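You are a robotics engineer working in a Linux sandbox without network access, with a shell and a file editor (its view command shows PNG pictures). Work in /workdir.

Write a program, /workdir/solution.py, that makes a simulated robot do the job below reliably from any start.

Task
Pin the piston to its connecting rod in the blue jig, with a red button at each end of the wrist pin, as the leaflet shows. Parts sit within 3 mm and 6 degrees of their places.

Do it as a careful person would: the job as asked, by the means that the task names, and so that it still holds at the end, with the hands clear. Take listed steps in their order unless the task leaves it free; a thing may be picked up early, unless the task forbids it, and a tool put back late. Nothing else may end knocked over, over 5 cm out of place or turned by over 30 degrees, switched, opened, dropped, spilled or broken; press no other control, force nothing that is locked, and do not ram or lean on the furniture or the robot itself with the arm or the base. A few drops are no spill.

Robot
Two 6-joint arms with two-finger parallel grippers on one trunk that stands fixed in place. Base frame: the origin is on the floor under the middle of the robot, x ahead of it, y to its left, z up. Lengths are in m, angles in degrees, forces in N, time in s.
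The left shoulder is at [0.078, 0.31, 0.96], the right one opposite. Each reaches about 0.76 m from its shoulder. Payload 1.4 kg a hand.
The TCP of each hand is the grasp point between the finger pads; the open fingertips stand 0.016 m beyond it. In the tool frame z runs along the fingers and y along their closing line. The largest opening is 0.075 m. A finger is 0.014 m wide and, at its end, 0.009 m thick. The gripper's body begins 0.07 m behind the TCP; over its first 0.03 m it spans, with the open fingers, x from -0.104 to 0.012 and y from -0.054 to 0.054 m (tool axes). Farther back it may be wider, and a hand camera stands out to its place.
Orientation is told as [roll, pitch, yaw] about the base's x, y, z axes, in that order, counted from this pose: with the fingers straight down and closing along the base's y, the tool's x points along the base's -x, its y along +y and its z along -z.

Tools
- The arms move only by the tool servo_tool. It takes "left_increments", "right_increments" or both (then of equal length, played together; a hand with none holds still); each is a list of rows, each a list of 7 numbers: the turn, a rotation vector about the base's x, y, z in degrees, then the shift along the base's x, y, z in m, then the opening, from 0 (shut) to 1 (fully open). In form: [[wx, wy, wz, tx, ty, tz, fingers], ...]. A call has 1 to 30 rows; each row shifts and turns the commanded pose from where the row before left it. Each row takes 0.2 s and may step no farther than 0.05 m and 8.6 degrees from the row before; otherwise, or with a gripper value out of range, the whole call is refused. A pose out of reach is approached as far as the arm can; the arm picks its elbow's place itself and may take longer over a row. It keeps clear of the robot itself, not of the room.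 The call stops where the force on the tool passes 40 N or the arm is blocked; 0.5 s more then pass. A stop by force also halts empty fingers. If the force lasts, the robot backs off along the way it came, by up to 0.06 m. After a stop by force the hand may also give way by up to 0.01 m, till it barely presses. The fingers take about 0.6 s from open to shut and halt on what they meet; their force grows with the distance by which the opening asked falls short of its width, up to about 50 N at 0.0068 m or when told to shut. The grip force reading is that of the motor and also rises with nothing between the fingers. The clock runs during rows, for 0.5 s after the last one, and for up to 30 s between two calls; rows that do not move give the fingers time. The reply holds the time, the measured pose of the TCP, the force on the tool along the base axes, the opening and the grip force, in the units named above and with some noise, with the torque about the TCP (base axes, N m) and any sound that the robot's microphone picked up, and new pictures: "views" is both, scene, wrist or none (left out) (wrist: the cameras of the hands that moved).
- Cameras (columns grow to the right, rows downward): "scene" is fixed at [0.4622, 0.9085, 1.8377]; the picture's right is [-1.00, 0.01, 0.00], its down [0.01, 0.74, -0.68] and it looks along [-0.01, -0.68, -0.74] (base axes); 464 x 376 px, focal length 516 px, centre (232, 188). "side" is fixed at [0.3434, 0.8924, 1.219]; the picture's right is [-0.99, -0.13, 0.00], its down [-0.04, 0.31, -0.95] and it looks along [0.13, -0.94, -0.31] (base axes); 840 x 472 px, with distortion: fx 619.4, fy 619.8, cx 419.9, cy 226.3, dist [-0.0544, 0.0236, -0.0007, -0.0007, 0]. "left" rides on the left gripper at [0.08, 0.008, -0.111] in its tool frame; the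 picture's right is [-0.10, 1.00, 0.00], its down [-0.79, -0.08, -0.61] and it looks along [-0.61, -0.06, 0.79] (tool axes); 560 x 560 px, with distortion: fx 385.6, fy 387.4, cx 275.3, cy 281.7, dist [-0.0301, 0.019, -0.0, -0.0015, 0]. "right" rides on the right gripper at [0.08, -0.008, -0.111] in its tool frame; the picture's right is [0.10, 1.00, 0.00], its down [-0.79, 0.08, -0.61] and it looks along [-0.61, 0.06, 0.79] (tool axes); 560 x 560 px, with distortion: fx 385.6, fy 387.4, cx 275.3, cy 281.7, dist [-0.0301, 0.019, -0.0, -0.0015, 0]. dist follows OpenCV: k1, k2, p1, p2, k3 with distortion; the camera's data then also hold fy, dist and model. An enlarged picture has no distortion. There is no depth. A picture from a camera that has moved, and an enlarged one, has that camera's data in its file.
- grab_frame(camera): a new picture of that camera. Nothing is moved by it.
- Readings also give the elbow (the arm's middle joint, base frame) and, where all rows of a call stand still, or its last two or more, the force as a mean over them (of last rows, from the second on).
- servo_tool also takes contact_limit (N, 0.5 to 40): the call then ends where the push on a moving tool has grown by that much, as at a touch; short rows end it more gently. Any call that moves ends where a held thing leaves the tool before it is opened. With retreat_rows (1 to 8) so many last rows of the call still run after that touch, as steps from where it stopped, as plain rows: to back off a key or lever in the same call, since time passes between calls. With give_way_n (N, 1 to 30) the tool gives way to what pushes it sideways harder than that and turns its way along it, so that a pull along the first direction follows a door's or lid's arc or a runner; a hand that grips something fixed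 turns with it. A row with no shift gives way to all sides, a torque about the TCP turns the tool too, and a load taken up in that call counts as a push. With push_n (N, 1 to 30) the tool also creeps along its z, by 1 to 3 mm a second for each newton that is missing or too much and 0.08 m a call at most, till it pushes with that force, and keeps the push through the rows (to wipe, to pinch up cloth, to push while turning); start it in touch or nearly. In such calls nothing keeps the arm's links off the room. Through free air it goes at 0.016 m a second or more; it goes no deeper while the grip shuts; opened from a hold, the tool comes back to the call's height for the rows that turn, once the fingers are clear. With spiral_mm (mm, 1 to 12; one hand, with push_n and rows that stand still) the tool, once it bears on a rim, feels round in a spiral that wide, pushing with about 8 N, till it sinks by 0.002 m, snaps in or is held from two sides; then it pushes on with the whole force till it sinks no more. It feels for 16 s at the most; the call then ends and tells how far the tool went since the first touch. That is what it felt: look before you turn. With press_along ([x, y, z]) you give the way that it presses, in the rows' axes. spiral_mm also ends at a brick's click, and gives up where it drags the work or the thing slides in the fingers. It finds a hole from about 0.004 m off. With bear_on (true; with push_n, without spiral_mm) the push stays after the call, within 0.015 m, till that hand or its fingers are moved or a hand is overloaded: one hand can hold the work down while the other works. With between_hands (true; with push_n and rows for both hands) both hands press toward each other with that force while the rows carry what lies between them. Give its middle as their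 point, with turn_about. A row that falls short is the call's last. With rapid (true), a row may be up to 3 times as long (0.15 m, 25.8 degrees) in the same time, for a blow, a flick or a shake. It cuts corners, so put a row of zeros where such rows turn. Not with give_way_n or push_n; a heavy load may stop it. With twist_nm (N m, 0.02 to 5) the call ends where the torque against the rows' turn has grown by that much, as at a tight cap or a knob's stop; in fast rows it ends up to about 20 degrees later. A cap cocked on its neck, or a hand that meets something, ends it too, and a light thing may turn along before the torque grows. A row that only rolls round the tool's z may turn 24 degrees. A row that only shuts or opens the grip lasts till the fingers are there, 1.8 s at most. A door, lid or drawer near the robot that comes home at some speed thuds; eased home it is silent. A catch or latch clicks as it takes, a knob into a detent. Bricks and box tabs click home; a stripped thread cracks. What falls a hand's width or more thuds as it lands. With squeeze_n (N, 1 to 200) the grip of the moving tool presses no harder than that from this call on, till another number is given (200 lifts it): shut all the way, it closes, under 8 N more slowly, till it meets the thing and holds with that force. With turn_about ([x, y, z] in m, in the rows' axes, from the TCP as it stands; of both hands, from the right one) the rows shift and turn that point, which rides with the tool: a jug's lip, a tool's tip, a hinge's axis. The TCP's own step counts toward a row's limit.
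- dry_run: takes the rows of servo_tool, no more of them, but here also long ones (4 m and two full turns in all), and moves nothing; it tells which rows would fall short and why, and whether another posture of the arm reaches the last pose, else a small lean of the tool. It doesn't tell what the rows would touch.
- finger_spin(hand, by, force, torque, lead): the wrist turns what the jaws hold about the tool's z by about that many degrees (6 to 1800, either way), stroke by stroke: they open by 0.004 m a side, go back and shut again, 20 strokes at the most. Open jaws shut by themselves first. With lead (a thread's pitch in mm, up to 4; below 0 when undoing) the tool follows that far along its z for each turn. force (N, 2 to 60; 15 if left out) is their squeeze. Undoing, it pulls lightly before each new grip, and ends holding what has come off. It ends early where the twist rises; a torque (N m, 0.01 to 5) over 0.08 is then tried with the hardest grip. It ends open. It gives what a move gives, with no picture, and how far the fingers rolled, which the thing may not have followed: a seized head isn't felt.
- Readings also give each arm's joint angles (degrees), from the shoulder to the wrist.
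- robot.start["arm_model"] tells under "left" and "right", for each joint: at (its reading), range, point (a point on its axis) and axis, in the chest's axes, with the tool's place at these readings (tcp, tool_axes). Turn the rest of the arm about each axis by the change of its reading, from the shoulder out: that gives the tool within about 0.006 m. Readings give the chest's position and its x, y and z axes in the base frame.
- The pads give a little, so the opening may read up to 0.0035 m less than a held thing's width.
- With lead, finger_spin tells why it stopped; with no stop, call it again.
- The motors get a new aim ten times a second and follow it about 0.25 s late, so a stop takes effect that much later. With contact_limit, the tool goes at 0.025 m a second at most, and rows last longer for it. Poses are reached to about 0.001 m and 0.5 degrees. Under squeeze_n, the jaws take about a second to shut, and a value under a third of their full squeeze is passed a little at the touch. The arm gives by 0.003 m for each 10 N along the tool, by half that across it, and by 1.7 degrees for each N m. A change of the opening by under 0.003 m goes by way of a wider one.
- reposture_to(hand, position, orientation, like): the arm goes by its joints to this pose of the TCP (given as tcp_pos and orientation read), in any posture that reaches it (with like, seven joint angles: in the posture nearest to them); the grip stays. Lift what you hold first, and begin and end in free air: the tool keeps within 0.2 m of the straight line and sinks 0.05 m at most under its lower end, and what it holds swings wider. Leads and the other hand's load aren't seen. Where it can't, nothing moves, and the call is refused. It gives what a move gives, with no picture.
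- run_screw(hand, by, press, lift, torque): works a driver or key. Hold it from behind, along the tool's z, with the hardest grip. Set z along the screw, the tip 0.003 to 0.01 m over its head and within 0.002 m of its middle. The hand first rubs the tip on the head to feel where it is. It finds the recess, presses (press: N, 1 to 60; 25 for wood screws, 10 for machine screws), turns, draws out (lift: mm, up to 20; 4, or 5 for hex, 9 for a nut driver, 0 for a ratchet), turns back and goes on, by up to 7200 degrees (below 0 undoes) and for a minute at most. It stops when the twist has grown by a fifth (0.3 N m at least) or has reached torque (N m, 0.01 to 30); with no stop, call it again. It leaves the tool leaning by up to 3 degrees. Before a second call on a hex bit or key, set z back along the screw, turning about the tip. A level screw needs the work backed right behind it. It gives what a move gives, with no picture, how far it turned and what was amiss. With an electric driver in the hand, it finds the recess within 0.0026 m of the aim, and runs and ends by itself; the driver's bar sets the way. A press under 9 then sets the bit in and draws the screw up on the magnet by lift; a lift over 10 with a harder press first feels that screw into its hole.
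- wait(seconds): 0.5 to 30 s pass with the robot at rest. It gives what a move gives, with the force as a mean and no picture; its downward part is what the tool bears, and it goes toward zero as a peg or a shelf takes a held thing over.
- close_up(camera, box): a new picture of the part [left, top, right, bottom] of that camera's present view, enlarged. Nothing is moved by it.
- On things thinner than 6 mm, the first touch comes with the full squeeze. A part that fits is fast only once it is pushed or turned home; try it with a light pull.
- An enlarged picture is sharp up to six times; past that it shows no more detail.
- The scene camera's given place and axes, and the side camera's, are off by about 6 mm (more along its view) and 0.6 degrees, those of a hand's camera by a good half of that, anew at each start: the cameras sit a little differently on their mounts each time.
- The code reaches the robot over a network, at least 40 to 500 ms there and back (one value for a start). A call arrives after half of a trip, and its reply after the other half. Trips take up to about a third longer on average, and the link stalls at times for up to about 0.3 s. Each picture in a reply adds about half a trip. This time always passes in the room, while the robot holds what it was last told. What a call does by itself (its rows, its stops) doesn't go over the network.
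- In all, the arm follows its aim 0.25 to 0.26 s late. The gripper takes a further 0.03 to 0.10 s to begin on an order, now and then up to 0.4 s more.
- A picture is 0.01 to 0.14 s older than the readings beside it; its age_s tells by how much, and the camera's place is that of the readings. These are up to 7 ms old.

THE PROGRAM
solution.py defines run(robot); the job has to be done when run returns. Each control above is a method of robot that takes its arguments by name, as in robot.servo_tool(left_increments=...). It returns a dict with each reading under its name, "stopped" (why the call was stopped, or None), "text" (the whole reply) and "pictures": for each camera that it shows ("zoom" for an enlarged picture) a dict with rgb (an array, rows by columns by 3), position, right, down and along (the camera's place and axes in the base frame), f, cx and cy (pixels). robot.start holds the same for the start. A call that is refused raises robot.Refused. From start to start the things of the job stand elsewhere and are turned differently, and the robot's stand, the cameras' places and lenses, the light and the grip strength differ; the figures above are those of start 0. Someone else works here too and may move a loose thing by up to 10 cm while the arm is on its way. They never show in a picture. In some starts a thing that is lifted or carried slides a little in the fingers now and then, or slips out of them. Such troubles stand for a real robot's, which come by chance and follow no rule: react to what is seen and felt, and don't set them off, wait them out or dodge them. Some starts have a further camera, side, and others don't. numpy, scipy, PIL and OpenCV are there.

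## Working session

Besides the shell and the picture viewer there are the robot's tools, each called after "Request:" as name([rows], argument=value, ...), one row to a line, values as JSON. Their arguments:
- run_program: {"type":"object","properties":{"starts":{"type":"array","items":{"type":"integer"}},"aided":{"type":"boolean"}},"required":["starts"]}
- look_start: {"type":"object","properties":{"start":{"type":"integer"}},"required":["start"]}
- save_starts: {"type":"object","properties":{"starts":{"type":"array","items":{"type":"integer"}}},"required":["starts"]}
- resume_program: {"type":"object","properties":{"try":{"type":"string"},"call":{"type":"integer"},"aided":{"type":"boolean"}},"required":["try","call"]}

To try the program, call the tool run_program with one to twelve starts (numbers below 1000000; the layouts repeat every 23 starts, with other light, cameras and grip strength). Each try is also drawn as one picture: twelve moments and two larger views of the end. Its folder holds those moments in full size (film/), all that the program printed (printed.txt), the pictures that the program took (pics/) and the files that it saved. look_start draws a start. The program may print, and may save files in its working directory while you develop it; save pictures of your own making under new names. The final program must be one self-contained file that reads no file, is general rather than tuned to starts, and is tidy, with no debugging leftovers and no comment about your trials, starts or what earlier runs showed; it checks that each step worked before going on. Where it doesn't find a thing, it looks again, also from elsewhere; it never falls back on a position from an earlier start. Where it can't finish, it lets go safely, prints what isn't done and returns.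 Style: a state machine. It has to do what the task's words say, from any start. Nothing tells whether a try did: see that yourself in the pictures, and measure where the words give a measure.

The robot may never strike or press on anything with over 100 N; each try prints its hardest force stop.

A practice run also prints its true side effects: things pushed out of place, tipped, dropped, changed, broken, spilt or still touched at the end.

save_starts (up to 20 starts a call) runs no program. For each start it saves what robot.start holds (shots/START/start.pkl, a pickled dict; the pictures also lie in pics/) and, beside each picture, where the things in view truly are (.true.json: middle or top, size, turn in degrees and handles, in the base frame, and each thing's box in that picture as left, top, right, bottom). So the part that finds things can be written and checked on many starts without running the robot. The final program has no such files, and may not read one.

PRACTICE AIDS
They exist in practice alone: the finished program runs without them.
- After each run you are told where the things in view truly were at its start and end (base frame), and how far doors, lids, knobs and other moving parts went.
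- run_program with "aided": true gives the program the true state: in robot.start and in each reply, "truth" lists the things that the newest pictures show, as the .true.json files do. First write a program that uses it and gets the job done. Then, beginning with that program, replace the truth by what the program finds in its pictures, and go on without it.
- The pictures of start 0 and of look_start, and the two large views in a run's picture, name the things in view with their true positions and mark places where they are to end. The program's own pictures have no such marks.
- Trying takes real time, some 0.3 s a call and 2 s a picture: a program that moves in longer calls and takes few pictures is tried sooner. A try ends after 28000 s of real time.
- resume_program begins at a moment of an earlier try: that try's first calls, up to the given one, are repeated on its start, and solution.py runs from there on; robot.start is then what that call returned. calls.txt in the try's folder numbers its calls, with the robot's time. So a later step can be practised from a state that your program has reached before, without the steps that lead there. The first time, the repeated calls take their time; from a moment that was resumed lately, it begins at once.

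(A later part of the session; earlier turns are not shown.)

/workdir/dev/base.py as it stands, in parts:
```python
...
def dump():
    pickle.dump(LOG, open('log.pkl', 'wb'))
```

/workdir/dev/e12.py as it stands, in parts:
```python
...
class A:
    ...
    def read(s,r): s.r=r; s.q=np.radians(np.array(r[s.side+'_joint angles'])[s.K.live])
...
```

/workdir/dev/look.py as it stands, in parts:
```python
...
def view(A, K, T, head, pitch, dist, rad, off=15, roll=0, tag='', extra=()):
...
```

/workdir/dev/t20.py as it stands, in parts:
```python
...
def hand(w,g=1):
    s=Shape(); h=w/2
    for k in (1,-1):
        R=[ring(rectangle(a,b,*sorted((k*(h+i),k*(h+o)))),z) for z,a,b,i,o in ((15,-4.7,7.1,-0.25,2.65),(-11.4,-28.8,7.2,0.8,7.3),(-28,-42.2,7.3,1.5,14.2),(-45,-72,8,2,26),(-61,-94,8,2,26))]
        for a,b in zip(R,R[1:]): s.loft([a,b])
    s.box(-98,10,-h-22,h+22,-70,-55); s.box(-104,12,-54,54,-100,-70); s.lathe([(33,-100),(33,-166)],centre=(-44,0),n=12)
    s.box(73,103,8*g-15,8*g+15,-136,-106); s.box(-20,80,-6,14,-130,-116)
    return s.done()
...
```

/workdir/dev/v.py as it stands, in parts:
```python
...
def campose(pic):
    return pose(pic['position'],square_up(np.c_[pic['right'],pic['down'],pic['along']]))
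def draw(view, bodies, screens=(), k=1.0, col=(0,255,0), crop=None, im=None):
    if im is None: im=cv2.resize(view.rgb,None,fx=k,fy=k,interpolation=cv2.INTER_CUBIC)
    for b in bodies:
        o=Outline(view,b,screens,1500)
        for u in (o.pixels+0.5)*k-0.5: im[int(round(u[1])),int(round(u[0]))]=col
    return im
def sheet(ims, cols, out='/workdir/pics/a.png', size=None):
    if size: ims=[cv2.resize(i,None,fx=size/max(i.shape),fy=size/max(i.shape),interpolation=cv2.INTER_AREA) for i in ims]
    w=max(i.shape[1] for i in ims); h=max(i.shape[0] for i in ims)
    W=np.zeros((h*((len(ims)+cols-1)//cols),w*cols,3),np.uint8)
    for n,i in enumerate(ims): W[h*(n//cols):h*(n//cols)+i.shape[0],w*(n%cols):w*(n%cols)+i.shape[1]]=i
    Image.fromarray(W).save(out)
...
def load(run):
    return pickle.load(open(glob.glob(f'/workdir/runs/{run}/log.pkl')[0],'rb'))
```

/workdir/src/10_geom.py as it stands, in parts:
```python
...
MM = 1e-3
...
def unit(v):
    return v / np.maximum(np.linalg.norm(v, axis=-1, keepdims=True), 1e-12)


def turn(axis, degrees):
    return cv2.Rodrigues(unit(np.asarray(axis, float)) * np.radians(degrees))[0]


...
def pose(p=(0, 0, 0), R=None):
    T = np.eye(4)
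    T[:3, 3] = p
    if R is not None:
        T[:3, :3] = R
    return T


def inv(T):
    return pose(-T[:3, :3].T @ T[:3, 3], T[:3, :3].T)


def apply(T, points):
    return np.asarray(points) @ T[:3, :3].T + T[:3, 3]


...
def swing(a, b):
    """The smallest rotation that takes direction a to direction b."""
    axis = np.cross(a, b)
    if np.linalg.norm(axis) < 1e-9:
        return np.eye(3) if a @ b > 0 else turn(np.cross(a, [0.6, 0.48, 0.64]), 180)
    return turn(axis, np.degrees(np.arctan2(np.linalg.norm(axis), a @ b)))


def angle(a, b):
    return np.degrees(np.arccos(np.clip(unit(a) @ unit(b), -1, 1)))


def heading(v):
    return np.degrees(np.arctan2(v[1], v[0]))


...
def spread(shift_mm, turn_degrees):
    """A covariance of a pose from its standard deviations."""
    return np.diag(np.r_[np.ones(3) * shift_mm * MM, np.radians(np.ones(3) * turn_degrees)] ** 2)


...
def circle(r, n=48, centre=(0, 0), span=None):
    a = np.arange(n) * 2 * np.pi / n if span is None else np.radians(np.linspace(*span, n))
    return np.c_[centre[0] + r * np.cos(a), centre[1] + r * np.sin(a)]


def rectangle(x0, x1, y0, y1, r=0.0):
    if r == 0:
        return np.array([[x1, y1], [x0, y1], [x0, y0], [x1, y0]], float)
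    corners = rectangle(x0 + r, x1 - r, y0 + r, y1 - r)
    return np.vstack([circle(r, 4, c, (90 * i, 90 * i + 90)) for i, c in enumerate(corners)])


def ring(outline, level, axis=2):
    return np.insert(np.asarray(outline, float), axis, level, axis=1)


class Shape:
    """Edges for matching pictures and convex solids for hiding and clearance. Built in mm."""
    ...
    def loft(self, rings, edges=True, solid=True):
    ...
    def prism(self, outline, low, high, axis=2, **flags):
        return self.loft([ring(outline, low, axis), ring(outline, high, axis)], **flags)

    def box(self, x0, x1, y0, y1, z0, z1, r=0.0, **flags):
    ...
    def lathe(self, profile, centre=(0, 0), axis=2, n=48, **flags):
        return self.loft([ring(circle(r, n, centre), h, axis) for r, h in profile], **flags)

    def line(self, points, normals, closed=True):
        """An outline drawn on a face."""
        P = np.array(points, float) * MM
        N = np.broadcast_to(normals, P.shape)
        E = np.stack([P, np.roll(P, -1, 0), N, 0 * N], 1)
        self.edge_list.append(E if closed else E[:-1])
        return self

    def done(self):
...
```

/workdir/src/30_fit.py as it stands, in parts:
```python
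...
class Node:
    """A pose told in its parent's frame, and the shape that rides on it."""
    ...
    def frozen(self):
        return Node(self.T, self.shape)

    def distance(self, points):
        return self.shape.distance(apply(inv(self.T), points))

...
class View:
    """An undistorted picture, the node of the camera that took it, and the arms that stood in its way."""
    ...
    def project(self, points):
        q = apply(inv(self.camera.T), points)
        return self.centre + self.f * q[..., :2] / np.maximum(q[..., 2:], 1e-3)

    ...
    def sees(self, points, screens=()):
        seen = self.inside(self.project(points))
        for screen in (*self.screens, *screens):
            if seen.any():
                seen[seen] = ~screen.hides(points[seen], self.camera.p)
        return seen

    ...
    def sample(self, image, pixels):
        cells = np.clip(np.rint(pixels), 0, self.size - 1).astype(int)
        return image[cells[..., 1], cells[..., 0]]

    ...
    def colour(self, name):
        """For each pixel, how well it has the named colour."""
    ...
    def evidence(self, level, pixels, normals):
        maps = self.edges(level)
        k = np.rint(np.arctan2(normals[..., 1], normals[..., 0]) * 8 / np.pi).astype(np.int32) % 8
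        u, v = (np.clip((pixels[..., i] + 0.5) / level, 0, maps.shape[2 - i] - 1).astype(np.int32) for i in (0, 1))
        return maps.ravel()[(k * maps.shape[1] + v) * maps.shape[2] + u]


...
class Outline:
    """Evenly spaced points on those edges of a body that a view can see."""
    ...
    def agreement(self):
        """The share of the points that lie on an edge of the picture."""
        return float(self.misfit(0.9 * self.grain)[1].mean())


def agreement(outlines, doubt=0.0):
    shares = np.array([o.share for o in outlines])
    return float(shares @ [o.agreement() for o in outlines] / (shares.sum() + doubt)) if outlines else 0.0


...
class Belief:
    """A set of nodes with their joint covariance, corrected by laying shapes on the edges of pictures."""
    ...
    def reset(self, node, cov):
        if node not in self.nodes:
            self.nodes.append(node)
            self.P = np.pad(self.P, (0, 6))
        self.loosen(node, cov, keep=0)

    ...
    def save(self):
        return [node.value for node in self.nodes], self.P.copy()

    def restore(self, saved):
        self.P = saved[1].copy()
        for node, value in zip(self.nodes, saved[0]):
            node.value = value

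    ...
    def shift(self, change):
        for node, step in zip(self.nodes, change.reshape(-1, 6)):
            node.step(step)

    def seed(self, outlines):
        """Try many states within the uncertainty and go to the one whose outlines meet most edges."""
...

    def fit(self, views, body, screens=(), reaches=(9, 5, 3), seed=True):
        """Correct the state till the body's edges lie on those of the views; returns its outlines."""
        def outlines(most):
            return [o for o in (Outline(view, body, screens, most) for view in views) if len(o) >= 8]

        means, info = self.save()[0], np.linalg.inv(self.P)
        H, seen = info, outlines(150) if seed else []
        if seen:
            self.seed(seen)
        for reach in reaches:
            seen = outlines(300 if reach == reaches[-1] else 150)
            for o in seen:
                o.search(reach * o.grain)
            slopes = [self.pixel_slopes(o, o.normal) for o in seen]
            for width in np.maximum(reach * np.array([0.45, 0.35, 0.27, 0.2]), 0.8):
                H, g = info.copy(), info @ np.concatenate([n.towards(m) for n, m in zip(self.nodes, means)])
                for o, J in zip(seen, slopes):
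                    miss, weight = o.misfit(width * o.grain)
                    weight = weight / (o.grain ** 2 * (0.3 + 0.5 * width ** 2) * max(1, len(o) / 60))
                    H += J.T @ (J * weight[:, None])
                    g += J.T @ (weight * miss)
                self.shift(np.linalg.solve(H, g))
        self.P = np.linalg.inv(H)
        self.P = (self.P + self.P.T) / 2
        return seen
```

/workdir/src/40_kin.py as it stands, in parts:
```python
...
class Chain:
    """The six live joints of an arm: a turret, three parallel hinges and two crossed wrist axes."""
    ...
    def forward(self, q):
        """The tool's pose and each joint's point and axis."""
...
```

View /workdir/pics/a.png

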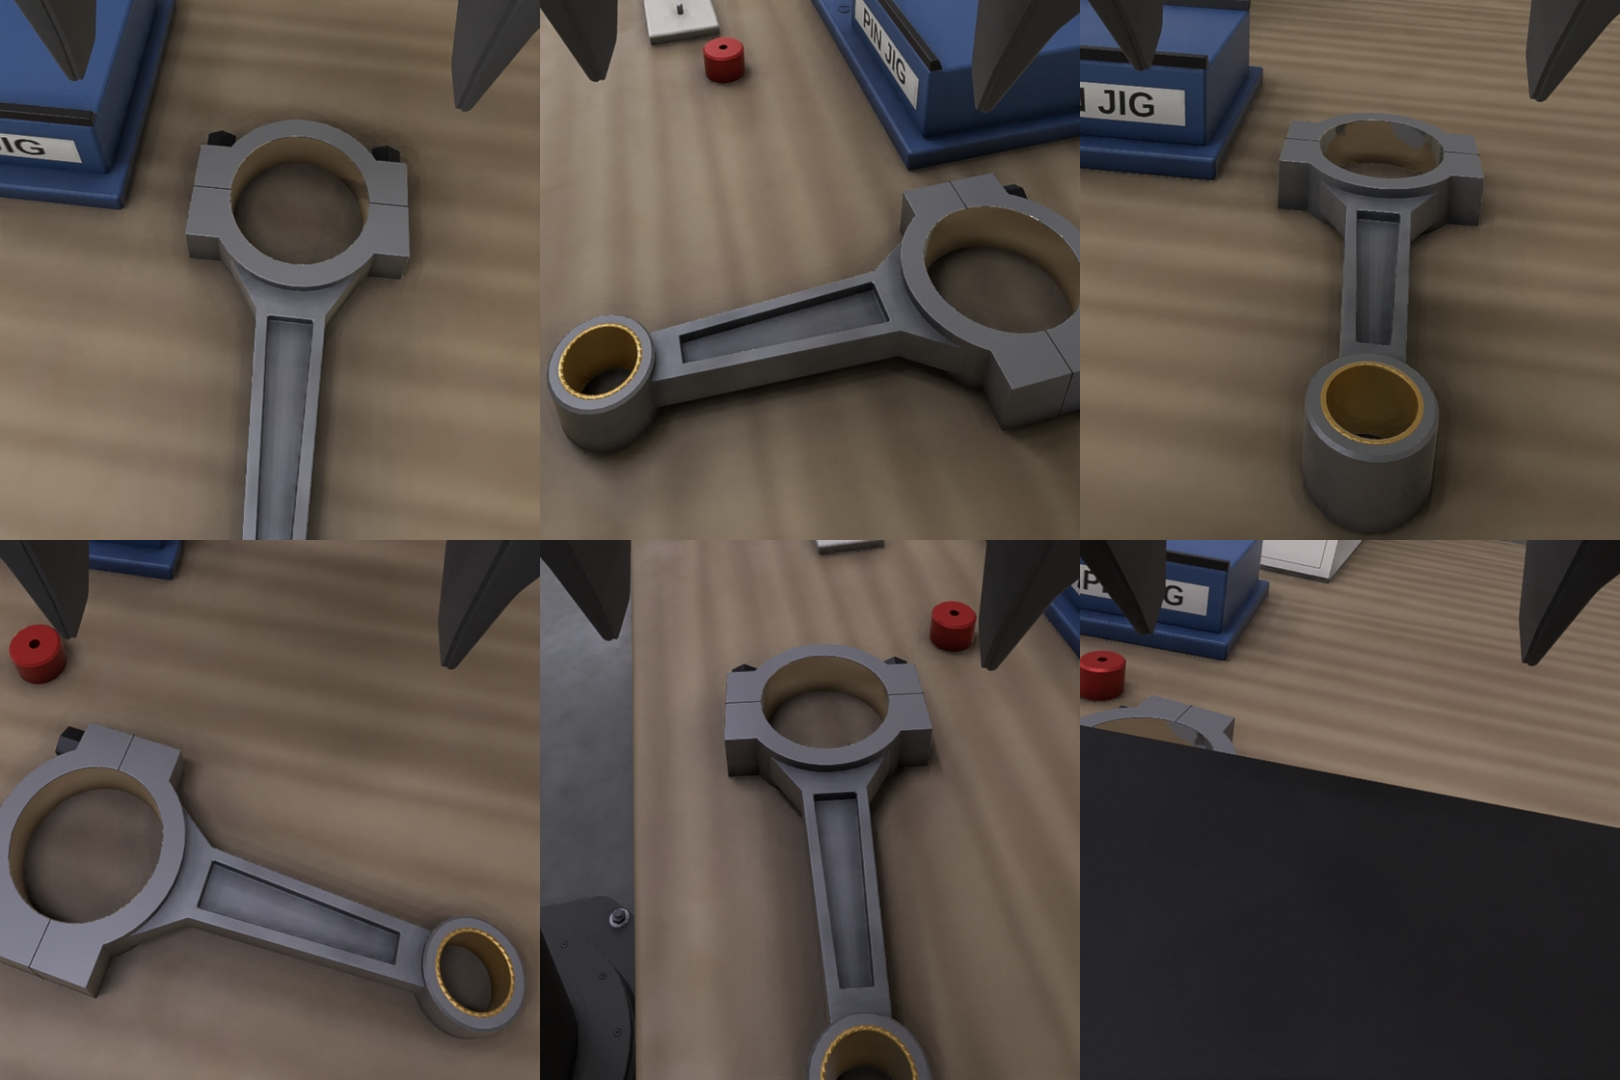

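```bash
cd /workdir && cat > src/20_shapes.py <<'EOF'


# ---------------------------------------------------------------- the things (mm)

def piston_shape():
    """Origin on the pin's bore; x from crown to skirt, z along the bore."""
    s = Shape().lathe([(50.2, -38.2), (51, -37.4), (51, -18.6)], axis=0, n=72)
    for x in (-33.6, -32.2, -29.1, -27.7, -24.9, -21.0):
        s.line(ring(circle(51, 72), x, 0), ring(circle(1, 72), 0, 0))
    boss = [(-18.6, -19.1), (13.3, -19.1), (19.2, -13.2), (19.2, 13.2), (13.3, 19.1), (-18.6, 19.1)]
    for g in (1, -1):
        s.prism(boss, g * 13.1, g * 49.8)
        s.line(ring(circle(12.2), g * 49.8), g * Z).line(ring(circle(12.2), g * 13.1), -g * Z)
        outer, inner = (g * circle(r, 17, span=(-39.8, 39.8)) for r in (51, 46.4))
        s.prism(np.vstack([outer, inner[::-1]]), -18.6, 20.9, axis=0, solid=False)
        for k in range(0, 16, 4):
            s.prism([*outer[k:k + 5:2], 1.003 * inner[k + 4], 1.003 * inner[k]], -18.6, 20.9, axis=0, edges=False)
        arc = g * circle(51, 13, span=(-28, 28))
        patch = np.vstack([ring(arc, -14.1, 0), ring(arc[::-1], 17, 0)])
        s.line(patch, unit(patch * [0, 1, 1]))
        for h in (1, -1):
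            s.box(-18.6, 12.8, h * 19.1, h * 40, g * 26.4, g * 30.9)
    return s.done()


def rod_shape():
    """Origin in the middle of the small end; x towards the big end, z along the bores."""
    s = Shape().lathe([(15.9, -12), (17.2, -10.7), (17.2, 10.7), (15.9, 12)])
    side = np.vstack([circle(37.2, 12, span=(0, 55)), [(21, 44), (-21, 44)], circle(37.2, 12, span=(125, 180))])
    s.prism(np.vstack([side[:-1], -side[:-1]]) + [145.4, 0], -12, 12, solid=False)
    s.lathe([(37.2, -12), (37.2, 12)], centre=(145.4, 0), n=24, edges=False).box(124.4, 166.4, -44, 44, -12, 12, edges=False)
    flank = np.array([(12, 9), (100.3, 12.8), (118, 24.9)])
    s.prism(np.vstack([flank, flank[::-1] * [1, -1]]), -7.3, 7.3, solid=False)
    for part in (flank[:2], flank[1:]):
        s.prism(np.vstack([part, part[::-1] * [1, -1]]), -7.3, 7.3, edges=False)
    for g in (1, -1):
        for outline in (circle(12.2), circle(13.6), circle(28.3, 64, (145.4, 0))):
            s.line(ring(outline, g * 12), g * Z)
        s.line(ring([(26, -5.3), (98, -8.6), (98, 8.6), (26, 5.3)], g * 7.3), g * Z)
        s.lathe([(6, 166.4), (6, 174)], centre=(g * 36, 0), axis=0, n=6, edges=False)
    return s.done()


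def plug_shape(radius, half, chamfer, hole):
    s = Shape().lathe([(radius - chamfer, -half), (radius, chamfer - half), (radius, half - chamfer), (radius - chamfer, half)])
    return s.line(ring(circle(hole), half), Z).line(ring(circle(hole), -half), -Z).done()


def add_seat(s, top):
    """The pads and V-blocks on which the piston lies."""
    s.box(-18.9, 23.2, -20.3, 20.3, top, top + 2.7).box(-37.2, -19.4, -14.6, 14.6, top, top + 1.4)
    for g in (1, -1):
        s.prism([(g * 20.7, top), (g * 52.3, top), (g * 52.3, top + 29.4), (g * 49.5, top + 29.4)], -36.8, -19.7, axis=0)
    return s


def jig_shape():
    """Origin under the peg; x towards the platform for the big end."""
    s = add_seat(Shape().box(-58, 228.4, -60, 60, 0, 12, 1.5), 12)
    s.box(-48.4, -37.9, -28.9, 28.9, 12, 33.8, 1.5).box(115, 221.6, -50.3, 50.3, 12, 50.3, 1)
    for g in (1, -1):
        s.box(115, 221.6, g * 46.6, g * 50.2, 50.3, 55.8)
    s.lathe([(1.9, 14.7), (1.9, 22.6), (1.1, 23.4)], n=16)
    return s.line(ring(rectangle(124.3, 212.6, 21.1, 39), -50.3, 1), -Y).done()


def cradle_shape():
    return add_seat(Shape().box(-44, 27, -57, 57, 0, 8, 1.5), 8).done()


def strip_shape():
    s = Shape().box(-60, 60, -18, 18, 0, 8, 1.5).lathe([(6.5, 8), (6.5, 26), (4, 28)], n=24)
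    for x in (-42, 42):
        s.lathe([(1.8, 8), (1.8, 15), (1, 16)], centre=(x, 0), n=12)
    return s.done()


FINGER = np.array([(15, -4.7, 7.1, -0.25, 2.65), (-11.4, -28.8, 7.2, 0.8, 7.3), (-28, -42.2, 7.3, 1.5, 14.2),
                   (-45, -72, 8, 2, 26), (-61, -94, 8, 2, 26)])  # z, from x, to x, inner and outer face


@functools.lru_cache(maxsize=32)
def hand_shape(width):
    """The gripper in its tool frame; only the outline of the fingers' ends is matched."""
    s, h = Shape(skin=-1.5), width / 2
    for g in (1, -1):
        rings = [ring(rectangle(x0, x1, g * (h + inner), g * (h + outer)), z) for z, x0, x1, inner, outer in FINGER]
        s.loft(rings[:3], solid=False)
        for k in range(len(rings) - 1):
            s.loft(rings[k:k + 2], edges=False)
    s.edge_list = [E[E[:, :2, 2].max(1) > FINGER[2, 0] * MM + 1e-6] for E in s.edge_list]
    s.box(-98, 10, -h - 22, h + 22, -70, -55, edges=False).box(-104, 12, -54, 54, -100, -70, edges=False).done()
    s.crease[:] = False
    return s
EOF
cat > src/35_find.py <<'EOF'


# ---------------------------------------------------------------- finding things

class Kind:
    """A sort of thing: how it looks, how it can rest on a level surface, and the turns that leave it unchanged."""

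    def __init__(self, name, shape, colour, probes, rests, pitch, twins=(np.eye(3),)):
        self.name, self.shape, self.colour, self.pitch = name, shape, colour, pitch * MM
        self.probes = np.array(probes, float) * MM
        self.rests = np.array([turn(Z, yaw) @ R for R, yaws in rests for yaw in yaws])
        self.heights = np.array([self.height(R) for R in self.rests])
        self.twins = np.array([pose(R=R) for R in twins])
        self.template = functools.cache(self.template)

    def height(self, R):
        return -(self.shape.corners @ R[2]).min()

    def template(self, key, count=56):
        """Points on the edges that show from the direction key, and the edges' directions."""
        S, sight = self.shape, unit(np.array(key, float))
        camera = Node(pose(S.middle + 0.4 * sight, swing(Z, -sight)))
        blank = {'rgb': np.empty((1200, 1200, 0)), 'f': 800, 'cx': 600, 'cy': 600}
        outline = Outline(View(blank, camera), Node(pose(), S), most=count)
        chosen = np.linspace(0, len(outline) - 1, count).astype(int)
        return outline.local[chosen], unit(S.b - S.a)[outline.edge[chosen]]


def match_tile(view, kind, cells):
    """How well each way of resting on each of some neighbouring cells fits the view's edges and colours."""
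    middle, lift = cells.mean(0), kind.heights[:, None, None] * Z
    sight = unit(view.camera.p - middle - lift[:, 0] - kind.rests @ kind.shape.middle)
    keys = np.rint(5 * np.einsum('kij,ki->kj', kind.rests, sight)).astype(int)
    points, tangents = np.array([kind.template(tuple(key)) for key in keys]).swapaxes(0, 1) @ kind.rests.swapaxes(1, 2)
    pixels = view.project(middle + lift + points)
    normals = (view.project(middle + lift + points + MM * tangents) - pixels)[..., ::-1] * [1, -1]
    probes = view.project(middle + lift + kind.probes @ kind.rests.swapaxes(1, 2))
    anchor = middle + kind.heights.mean() * Z
    centre, places = view.project(anchor), view.project(cells - middle + anchor)
    depth = (cells - middle + anchor - view.camera.p) @ view.camera.T[:3, 2]
    level = int(np.clip(np.rint(0.65 * kind.pitch * view.f / depth.mean()), 2, 8))

    def carried(template):
        scale = (depth.mean() / depth).astype(np.float32)[:, None, None, None]
        return places.astype(np.float32)[:, None, None] + scale * (template - centre).astype(np.float32)

    return view.evidence(level, carried(pixels), normals).mean(2) + 0.4 * view.sample(view.colour(kind.colour), carried(probes)).mean(2)


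def candidates(views, kind, cells, screens, count):
    """The best resting poses on the cells (points on the surfaces that things may lie on)."""
    core = cells + kind.heights.mean() * Z
    seen = np.array([view.sees(core, screens) for view in views])
    hue = np.array([view.sample(view.colour(kind.colour), view.project(core)) for view in views])
    likely = (seen * hue).sum(0) > 0.4 * np.maximum(seen.sum(0), 1)
    cells, seen = cells[likely], seen[:, likely]
    tiles = np.unique(np.floor(cells[:, :2] / 0.06), axis=0, return_inverse=True)[1].ravel()
    score, rest = np.zeros(len(cells)), np.zeros(len(cells), int)
    for tile in range(tiles.max(initial=-1) + 1):
        inside = np.flatnonzero(tiles == tile)
        total, weight = np.zeros((len(inside), len(kind.rests))), np.full(len(inside), 0.3)
        for i in np.argsort(-seen[:, inside].mean(1) + 0.5 * np.array([np.linalg.norm(v.camera.p - cells[inside[0]]) for v in views]))[:4]:
            shown = seen[i, inside]
            if shown.any():
                total[shown] += match_tile(views[i], kind, cells[inside[shown]])
                weight += shown
        score[inside], rest[inside] = total.max(1) / weight, total.argmax(1)
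    poses = []
    while len(poses) < count and score.max(initial=0) > 0:
        i = score.argmax()
        poses.append(pose(cells[i] + kind.heights[rest[i]] * Z, kind.rests[rest[i]]))
        score[np.linalg.norm(cells - cells[i], axis=1) < 1.9 * kind.pitch] = 0
    return poses


def hue(views, body, kind, screens):
    """The share of the body's probe points that show its colour."""
    points = apply(body.T, kind.probes)
    values = np.concatenate([view.sample(view.colour(kind.colour), view.project(points[view.sees(points, screens)])) for view in views])
    return float(values.mean()) if len(values) else 0.0


def find(views, kind, cells, screens=(), doubt=spread([4, 4, 3], 6), count=5):
    """Poses of a thing of this kind with their quality, the best first. The cameras are taken as right."""
    found = []
    for T in candidates(views, kind, cells, screens, count):
        body, belief = Node(T, kind.shape), Belief()
        belief.reset(body, doubt)
        near = sorted(views, key=lambda v: np.linalg.norm(v.camera.p - body.p) - v.sees(apply(T, kind.probes), screens).mean())[:4]
        outlines = belief.fit(near, body, screens)
        found.append((agreement(outlines, 0.15) * min(1, 0.3 + hue(near, body, kind, screens)), body.T))
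    return sorted(found, key=lambda f: -f[0])


def lattice(low, high, pitch, z):
    axes = [np.arange(a, b + pitch / 2, pitch) for a, b in zip(low, high)]
    return np.stack(np.meshgrid(*axes, [z], indexing='ij'), -1).reshape(-1, 3)


def yaws(period, step):
    return np.arange(0, period, step)


FLAT, FLIP = np.eye(3), turn(X, 180)
ROUND = [turn(Z, spin) @ R for R in (FLAT, FLIP) for spin in yaws(360, 15)]
JIG = Kind('jig', jig_shape(), 'blue', [(x, y, 12) for x in (10, 45, 80) for y in (-45, 45)] + [(x, y, 50) for x in (130, 205) for y in (-30, 30)],
           [(FLAT, yaws(360, 5))], 10)
CRADLE = Kind('cradle', cradle_shape(), 'grey', [(x, y, 8) for x in (-36, 20) for y in (-48, 0, 48)], [(FLAT, yaws(360, 6))], 6)
STRIP = Kind('strip', strip_shape(), 'grey', [(x, y, 8) for x in (-52, -20, 20, 52) for y in (-11, 11)], [(FLAT, yaws(180, 5))], 5)
PISTON = Kind('piston', piston_shape(), 'grey', [(x, *yz) for x in (-30, 5) for yz in circle(35, 4)],
              [(turn(X, roll), yaws(360, 12)) for roll in yaws(180, 18)] + [(turn(Y, tilt), yaws(180, 12)) for tilt in (-90, 90)],
              8, [FLAT, FLIP])
ROD = Kind('rod', rod_shape(), 'grey', [(x, 0, 7) for x in (22, 45, 70, 95, 110)] + [(145, y, 12) for y in (-36, 36)],
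           [(FLAT, yaws(360, 4))], 6, [FLAT, FLIP])
PIN = Kind('pin', plug_shape(11.7, 31.5, 1.5, 7.5), 'any', [(0, 0, 0)], [(FLAT, [0]), (turn(Y, 90), yaws(180, 10))], 4, ROUND)
BUTTON = Kind('button', plug_shape(11.6, 9, 1.2, 2.5), 'red', [(*xy, 0) for xy in circle(7, 4)],
              [(FLAT, [0]), (turn(Y, 90), yaws(180, 15)), (turn(Y, 27), yaws(360, 30))], 3, ROUND)
EOF
python3 - <<'EOF'
import re
p='/workdir/src/30_fit.py'; s=open(p).read()
s=s.replace('''    def fit(self, views, body, screens=(), reaches=(9, 5, 3), seed=True):
        """Correct the state till the body's edges lie on those of the views; returns its outlines."""
        def outlines(most):
            return [o for o in (Outline(view, body, screens, most) for view in views) if len(o) >= 8]

        means, info = self.save()[0], np.linalg.inv(self.P)
        H, seen = info, outlines(150) if seed else []
        if seen:
            self.seed(seen)
''','''    def align(self, body, observer, T):
        """Go to the likeliest state in which the observer has the body at T."""
        corners = np.repeat(0.1 * np.eye(3), 3, 0)
        for _ in range(4):
            J = self.slopes(body, observer, apply(body.T, corners), np.tile(np.eye(3), (3, 1)))
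            miss = (apply(observer.T @ T, corners[::3]) - apply(body.T, corners[::3])).ravel()
            self.shift(self.P @ J.T @ np.linalg.solve(J @ self.P @ J.T + (0.5 * MM) ** 2 * np.eye(9), miss))

    def fit(self, views, body, screens=(), reaches=(9, 5, 3), start=None):
        """Correct the state till the body's edges lie on those of the views; returns its outlines.

        start is a guess of the body's pose as the first view's camera has it."""
        def outlines(most):
            return [o for o in (Outline(view, body, screens, most) for view in views) if len(o) >= 8]

        means, info = self.save()[0], np.linalg.inv(self.P)
        H = info
        if start is not None:
            self.align(body, views[0].camera, start)
        elif seen := outlines(150):
            self.seed(seen)
''')
open(p,'w').write(s)
EOF
cat >> src/40_kin.py <<'EOF'


class Joints(Node):
    """The tool's pose by the joint readings q and their unknown offsets."""

    def __init__(self, arm, parent):
        super().__init__(np.zeros(6), None, parent)
        self.q, self.forward = np.zeros(6), functools.lru_cache(maxsize=1)(arm.forward)

    @property
    def state(self):
        return self.forward(tuple(self.q + self.value))

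    @property
    def local(self):
        return self.state[0]

    def step(self, change):
        self.value = self.value + change

    def towards(self, value):
        return value - self.value

    def slopes(self, points, directions):
        base = self.parent.T
        places, axes = apply(base, self.state[1]), self.state[2] @ base[:3, :3].T
        return np.cross(points, directions) @ axes.T - directions @ np.cross(axes, places).T
EOF
cat > dev/u2.py <<'EOF'
exec(open('/workdir/dev/v.py').read())
TABLE=0.73
class A:
    def __init__(s,start,side,B):
        s.side=side; s.K=Chain(start,side); s.base=Node(pose()); s.joints=Joints(s.K,s.base); s.hand=Node(pose(),hand_shape(75),s.joints)
        H=pose(start[side+'_tcp_pos'],Rotation.from_euler('xyz',start[side+'_orientation'],degrees=True).as_matrix()@np.diag([-1.,1,-1]))
        s.camera=Node(inv(H)@campose(start['pictures'][side]),None,s.hand)
        B.reset(s.base,spread(2.5,0.2)); B.reset(s.joints,np.eye(6)*np.radians(2)**2); B.reset(s.hand,spread(1,0.2)); B.reset(s.camera,spread(3,0.45))
def calib(f,verbose=True):
    st,shots,LL,RL=pickle.load(open(f,'rb')); B=Belief(); arms={s:A(st,s,B) for s in ('left','right')}; jig=None; views=[]; out=[]
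    shots=shots[-8:]
    for rnd in range(2):
      for n,(cam,qL,qR,rL,rR,rep) in enumerate(shots):
        a=arms[cam]; a.joints.q=qL if cam=='left' else qR; a.hand.value=pose(); B.reset(a.hand,spread(1,0.2))
        if rnd==0:
            v=View(rep['pictures'][cam],a.camera,[a.hand]); views.append(v)
            t=time.time(); o=B.fit([v],a.hand); af=agreement(o)
        v=views[n]; sv=B.save(); ag=0; tag=''
        if jig is not None:
            o=B.fit([v],jig); ag=agreement(o,0.05)
            if ag<0.5: B.restore(sv)
        if ag<0.5 and rnd==0:
            r=find([v],JIG,lattice((0.35,-0.25),(0.75,0.35),JIG.pitch,TABLE),doubt=spread([10,10,15],3),count=3); tag=f'S{r[0][0]:.2f}' if r else 'S-'
            if r and r[0][0]>0.45:
                if jig is None: jig=Node(pose([*r[0][1][:2,3],TABLE],turn(Z,heading(r[0][1][:3,0]))),JIG.shape); B.reset(jig,spread([100,100,0.2],[0.05,0.05,20]))
                o=B.fit([v],jig,start=inv(v.camera.T)@r[0][1]); ag=agreement(o,0.05)
        out.append(f'{ag:.2f}{tag}'+(f'(f{af:.2f} {time.time()-t:.1f}s)' if rnd==0 and n%4==0 else ''))
        if rnd==1: v.camera=v.camera.frozen(); v.screens=[a.hand.frozen()]
    if verbose: print(f[14:26],*out[:8],'|',*out[8:],jig.p,round(heading(jig.T[:3,0]),1))
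    truth={}
    for s in shots:
        for t in s[-1]['truth']: truth[(t['name'],tuple(t['centre']))]=t
    return views,jig,list(truth.values()),arms
if __name__=='__main__':
  for f in sorted(glob.glob('/workdir/runs/01[45]_*/log.pkl')):
    views,jig,truth,arms=calib(f)
    pickle.dump(([(v.rgb,v.f,v.centre,v.camera.T,v.screens[0].T) for v in views],jig.T,truth),open('/workdir/dev/cal_'+f.split('start')[1][:-8]+'.pkl','wb'))
  print(truth[0])
EOF
time python3 dev/u2.py
```

```text
014_start100 0.74S0.68(f0.86 0.8s) 0.78 0.70 0.74 0.72(f0.84 0.2s) 0.69 0.67 0.74 | 0.75 0.78 0.71 0.74 0.71 0.70 0.68 0.73 [0.51  0.068 0.73 ] -90.8
015_start101 0.73S0.67(f0.85 0.5s) 0.74 0.68 0.69 0.76(f0.86 0.3s) 0.74 0.76 0.78 | 0.74 0.74 0.68 0.69 0.76 0.74 0.76 0.78 [0.611 0.02  0.73 ] -90.5
015_start102 0.76S0.70(f0.85 0.4s) 0.78 0.69 0.70 0.73(f0.85 0.4s) 0.74 0.73 0.77 | 0.76 0.78 0.69 0.70 0.73 0.73 0.72 0.77 [0.554 0.021 0.73 ] -90.0
015_start103 0.73S0.67(f0.85 0.7s) 0.76 0.69 0.71 0.75(f0.86 0.4s) 0.73 0.74 0.75 | 0.73 0.76 0.69 0.70 0.74 0.73 0.73 0.75 [0.496 0.061 0.73 ] -91.7
015_start92/ 0.53S0.48(f0.84 0.4s) 0.68 0.58 0.49S0.27 0.74(f0.85 0.2s) 0.73 0.70 0.71 | 0.59 0.72 0.60 0.48 0.74 0.73 0.69 0.71 [0.602 0.031 0.73 ] -89.4
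015_start93/ 0.75S0.70(f0.86 0.4s) 0.77 0.73 0.75 0.75(f0.85 0.2s) 0.71 0.71 0.73 | 0.76 0.76 0.72 0.75 0.75 0.71 0.71 0.73 [0.601 0.116 0.73 ] -91.1
015_start94/ 0.73S0.65(f0.85 0.4s) 0.70 0.68 0.63 0.76(f0.86 0.3s) 0.74 0.77 0.79 | 0.72 0.70 0.68 0.62 0.76 0.74 0.77 0.78 [0.603 0.036 0.73 ] -88.9
015_start95/ 0.75S0.68(f0.85 0.5s) 0.74 0.70 0.71 0.71(f0.84 0.2s) 0.73 0.69 0.72 | 0.75 0.73 0.70 0.71 0.70 0.73 0.69 0.72 [0.551 0.071 0.73 ] -91.2
015_start96/ 0.77S0.68(f0.85 0.4s) 0.75 0.69 0.71 0.74(f0.84 0.2s) 0.71 0.74 0.73 | 0.77 0.76 0.69 0.71 0.74 0.72 0.74 0.73 [0.586 0.061 0.73 ] -91.4
015_start97/ 0.74S0.67(f0.83 0.5s) 0.75 0.67 0.69 0.76(f0.85 0.3s) 0.75 0.74 0.77 | 0.73 0.75 0.67 0.70 0.75 0.75 0.74 0.77 [0.547 0.085 0.73 ] -88.5
015_start98/ 0.76S0.70(f0.85 0.4s) 0.77 0.68 0.70 0.73(f0.85 0.2s) 0.74 0.72 0.75 | 0.76 0.77 0.68 0.70 0.74 0.74 0.72 0.75 [0.556 0.016 0.73 ] -91.0
015_start99/ 0.76S0.69(f0.86 0.4s) 0.77 0.74 0.76 0.74(f0.86 0.3s) 0.72 0.69 0.74 | 0.76 0.77 0.74 0.76 0.74 0.72 0.69 0.74 [0.544 0.175 0.73 ] -89.8
{'name': 'red pin button', 'centre': [0.461, 0.208, 0.741], 'size': [0.023, 0.023, 0.018], 'yaw': -95.0, 'tilt': 90, 'foot_top_z': [0.725, 0.758]}
real	0m31.743s
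user	0m55.770s
sys	0m4.014s
```

```bash
cd /workdir && cat > dev/u3.py <<'EOF'
exec(open('/workdir/dev/v.py').read())
TABLE=0.73
def loadcal(f):
    vs,J,truth=pickle.load(open(f,'rb'))
    views=[View({'rgb':rgb,'f':ff,'cx':c[0]+0.5,'cy':c[1]+0.5},Node(C),[Node(H,hand_shape(75))]) for rgb,ff,c,C,H in vs]
    return views,Node(J,JIG.shape),truth
def cells_for(kind,known,low=(0.22,-0.5),high=(0.72,0.5)):
    cells=lattice(low,high,kind.pitch,TABLE); out=[cells]
    for b in known:
        near=cells[np.linalg.norm(cells-apply(b.T,b.shape.middle),axis=1)<b.shape.radius]
        for lv in getattr(b,'levels',()):
            up=near+lv*MM*Z; out.append(up[b.distance(up-MM*Z)<0])
    cells=np.vstack(out); core=cells+kind.heights.mean()*Z; keep=np.ones(len(cells),bool)
    for b in known:
        near=np.linalg.norm(core-apply(b.T,b.shape.middle),axis=1)<b.shape.radius
        keep[near]&=b.distance(core[near])>(-0.003 if hasattr(b,'levels') else 0.004)
    return cells[keep]
if __name__=='__main__':
  for f in sorted(glob.glob('/workdir/dev/cal_*.pkl')):
    n=int(f.split('_')[-1][:-4])
    if len(sys.argv)>1 and str(n) not in sys.argv[1:]: continue
    views,jig,truth=loadcal(f); known=[jig]; jig.levels=(12,14.7,50.3); line=f'{n} L{n%23}'; res={}
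    for kind in (PISTON,CRADLE,STRIP,ROD,BUTTON,BUTTON,PIN):
        t=time.time(); r=find(views,kind,cells_for(kind,known),known)
        if not r: line+=f' | {kind.name} none'; continue
        b=Node(r[0][1],kind.shape); known.append(b); res.setdefault(kind.name,[]).append(b.T)
        if kind in (CRADLE,STRIP): b.levels=(8,)
        other=[q for q,T in r if np.linalg.norm(T[:3,3]-b.p)>0.015 or angle(T[:3,0],b.T[:3,0])>20 and kind in (PISTON,ROD,CRADLE)]
        c=apply(b.T,[{PISTON:-0.0085,ROD:0.0835}.get(kind,0),0,0]); ts=[np.array(x['centre']) for x in truth if x['name'].endswith(kind.name)]
        e=min((c-x for x in ts),key=np.linalg.norm)*1e3 if ts else None
        line+=f' | {kind.name} {r[0][0]:.2f}/{other[0] if other else 0:.2f} '+('' if e is None else '%.0f,%.0f,%.0f '%tuple(e))+f'{time.time()-t:.0f}s'
    print(line,flush=True); pickle.dump(res,open(f.replace('cal_','det_'),'wb'))
    sheet([draw(v,known,known)[::-1,::-1][170:] for v in views],3,f'/workdir/pics/det_{n}.png')
EOF
export OMP_NUM_THREADS=1; time python3 dev/u3.py 92 93 94
```

```text
92 L0 | piston 0.60/0.35 -14,3,0 10s | cradle 0.50/0.30 2s | strip 0.54/0.47 2s | rod 0.61/0.00 -8,14,1 3s | button 0.66/0.60 118,388,8 2s | button 0.60/0.48 -7,6,-3 2s | pin 0.61/0.54 132,35,-19 4s
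93 L1 | piston 0.54/0.28 -5,-10,-1 10s | cradle 0.62/0.51 2s | strip 0.55/0.37 2s | rod 0.67/0.00 -20,-1,-3 3s | button 0.72/0.69 -10,-12,-2 2s | button 0.69/0.58 -12,-2,-1 2s | pin 0.65/0.62 -12,-6,-1 4s
94 L2 | piston 0.60/0.16 -15,3,-1 11s | cradle 0.51/0.32 2s | strip 0.53/0.36 2s | rod 0.67/0.29 -4,16,-1 3s | button 0.76/0.65 -7,11,-1 2s | button 0.65/0.51 -9,5,-1 2s | pin 0.62/0.52 -13,7,0 4s
real	1m18.196s
user	1m12.598s
sys	0m5.576s
```

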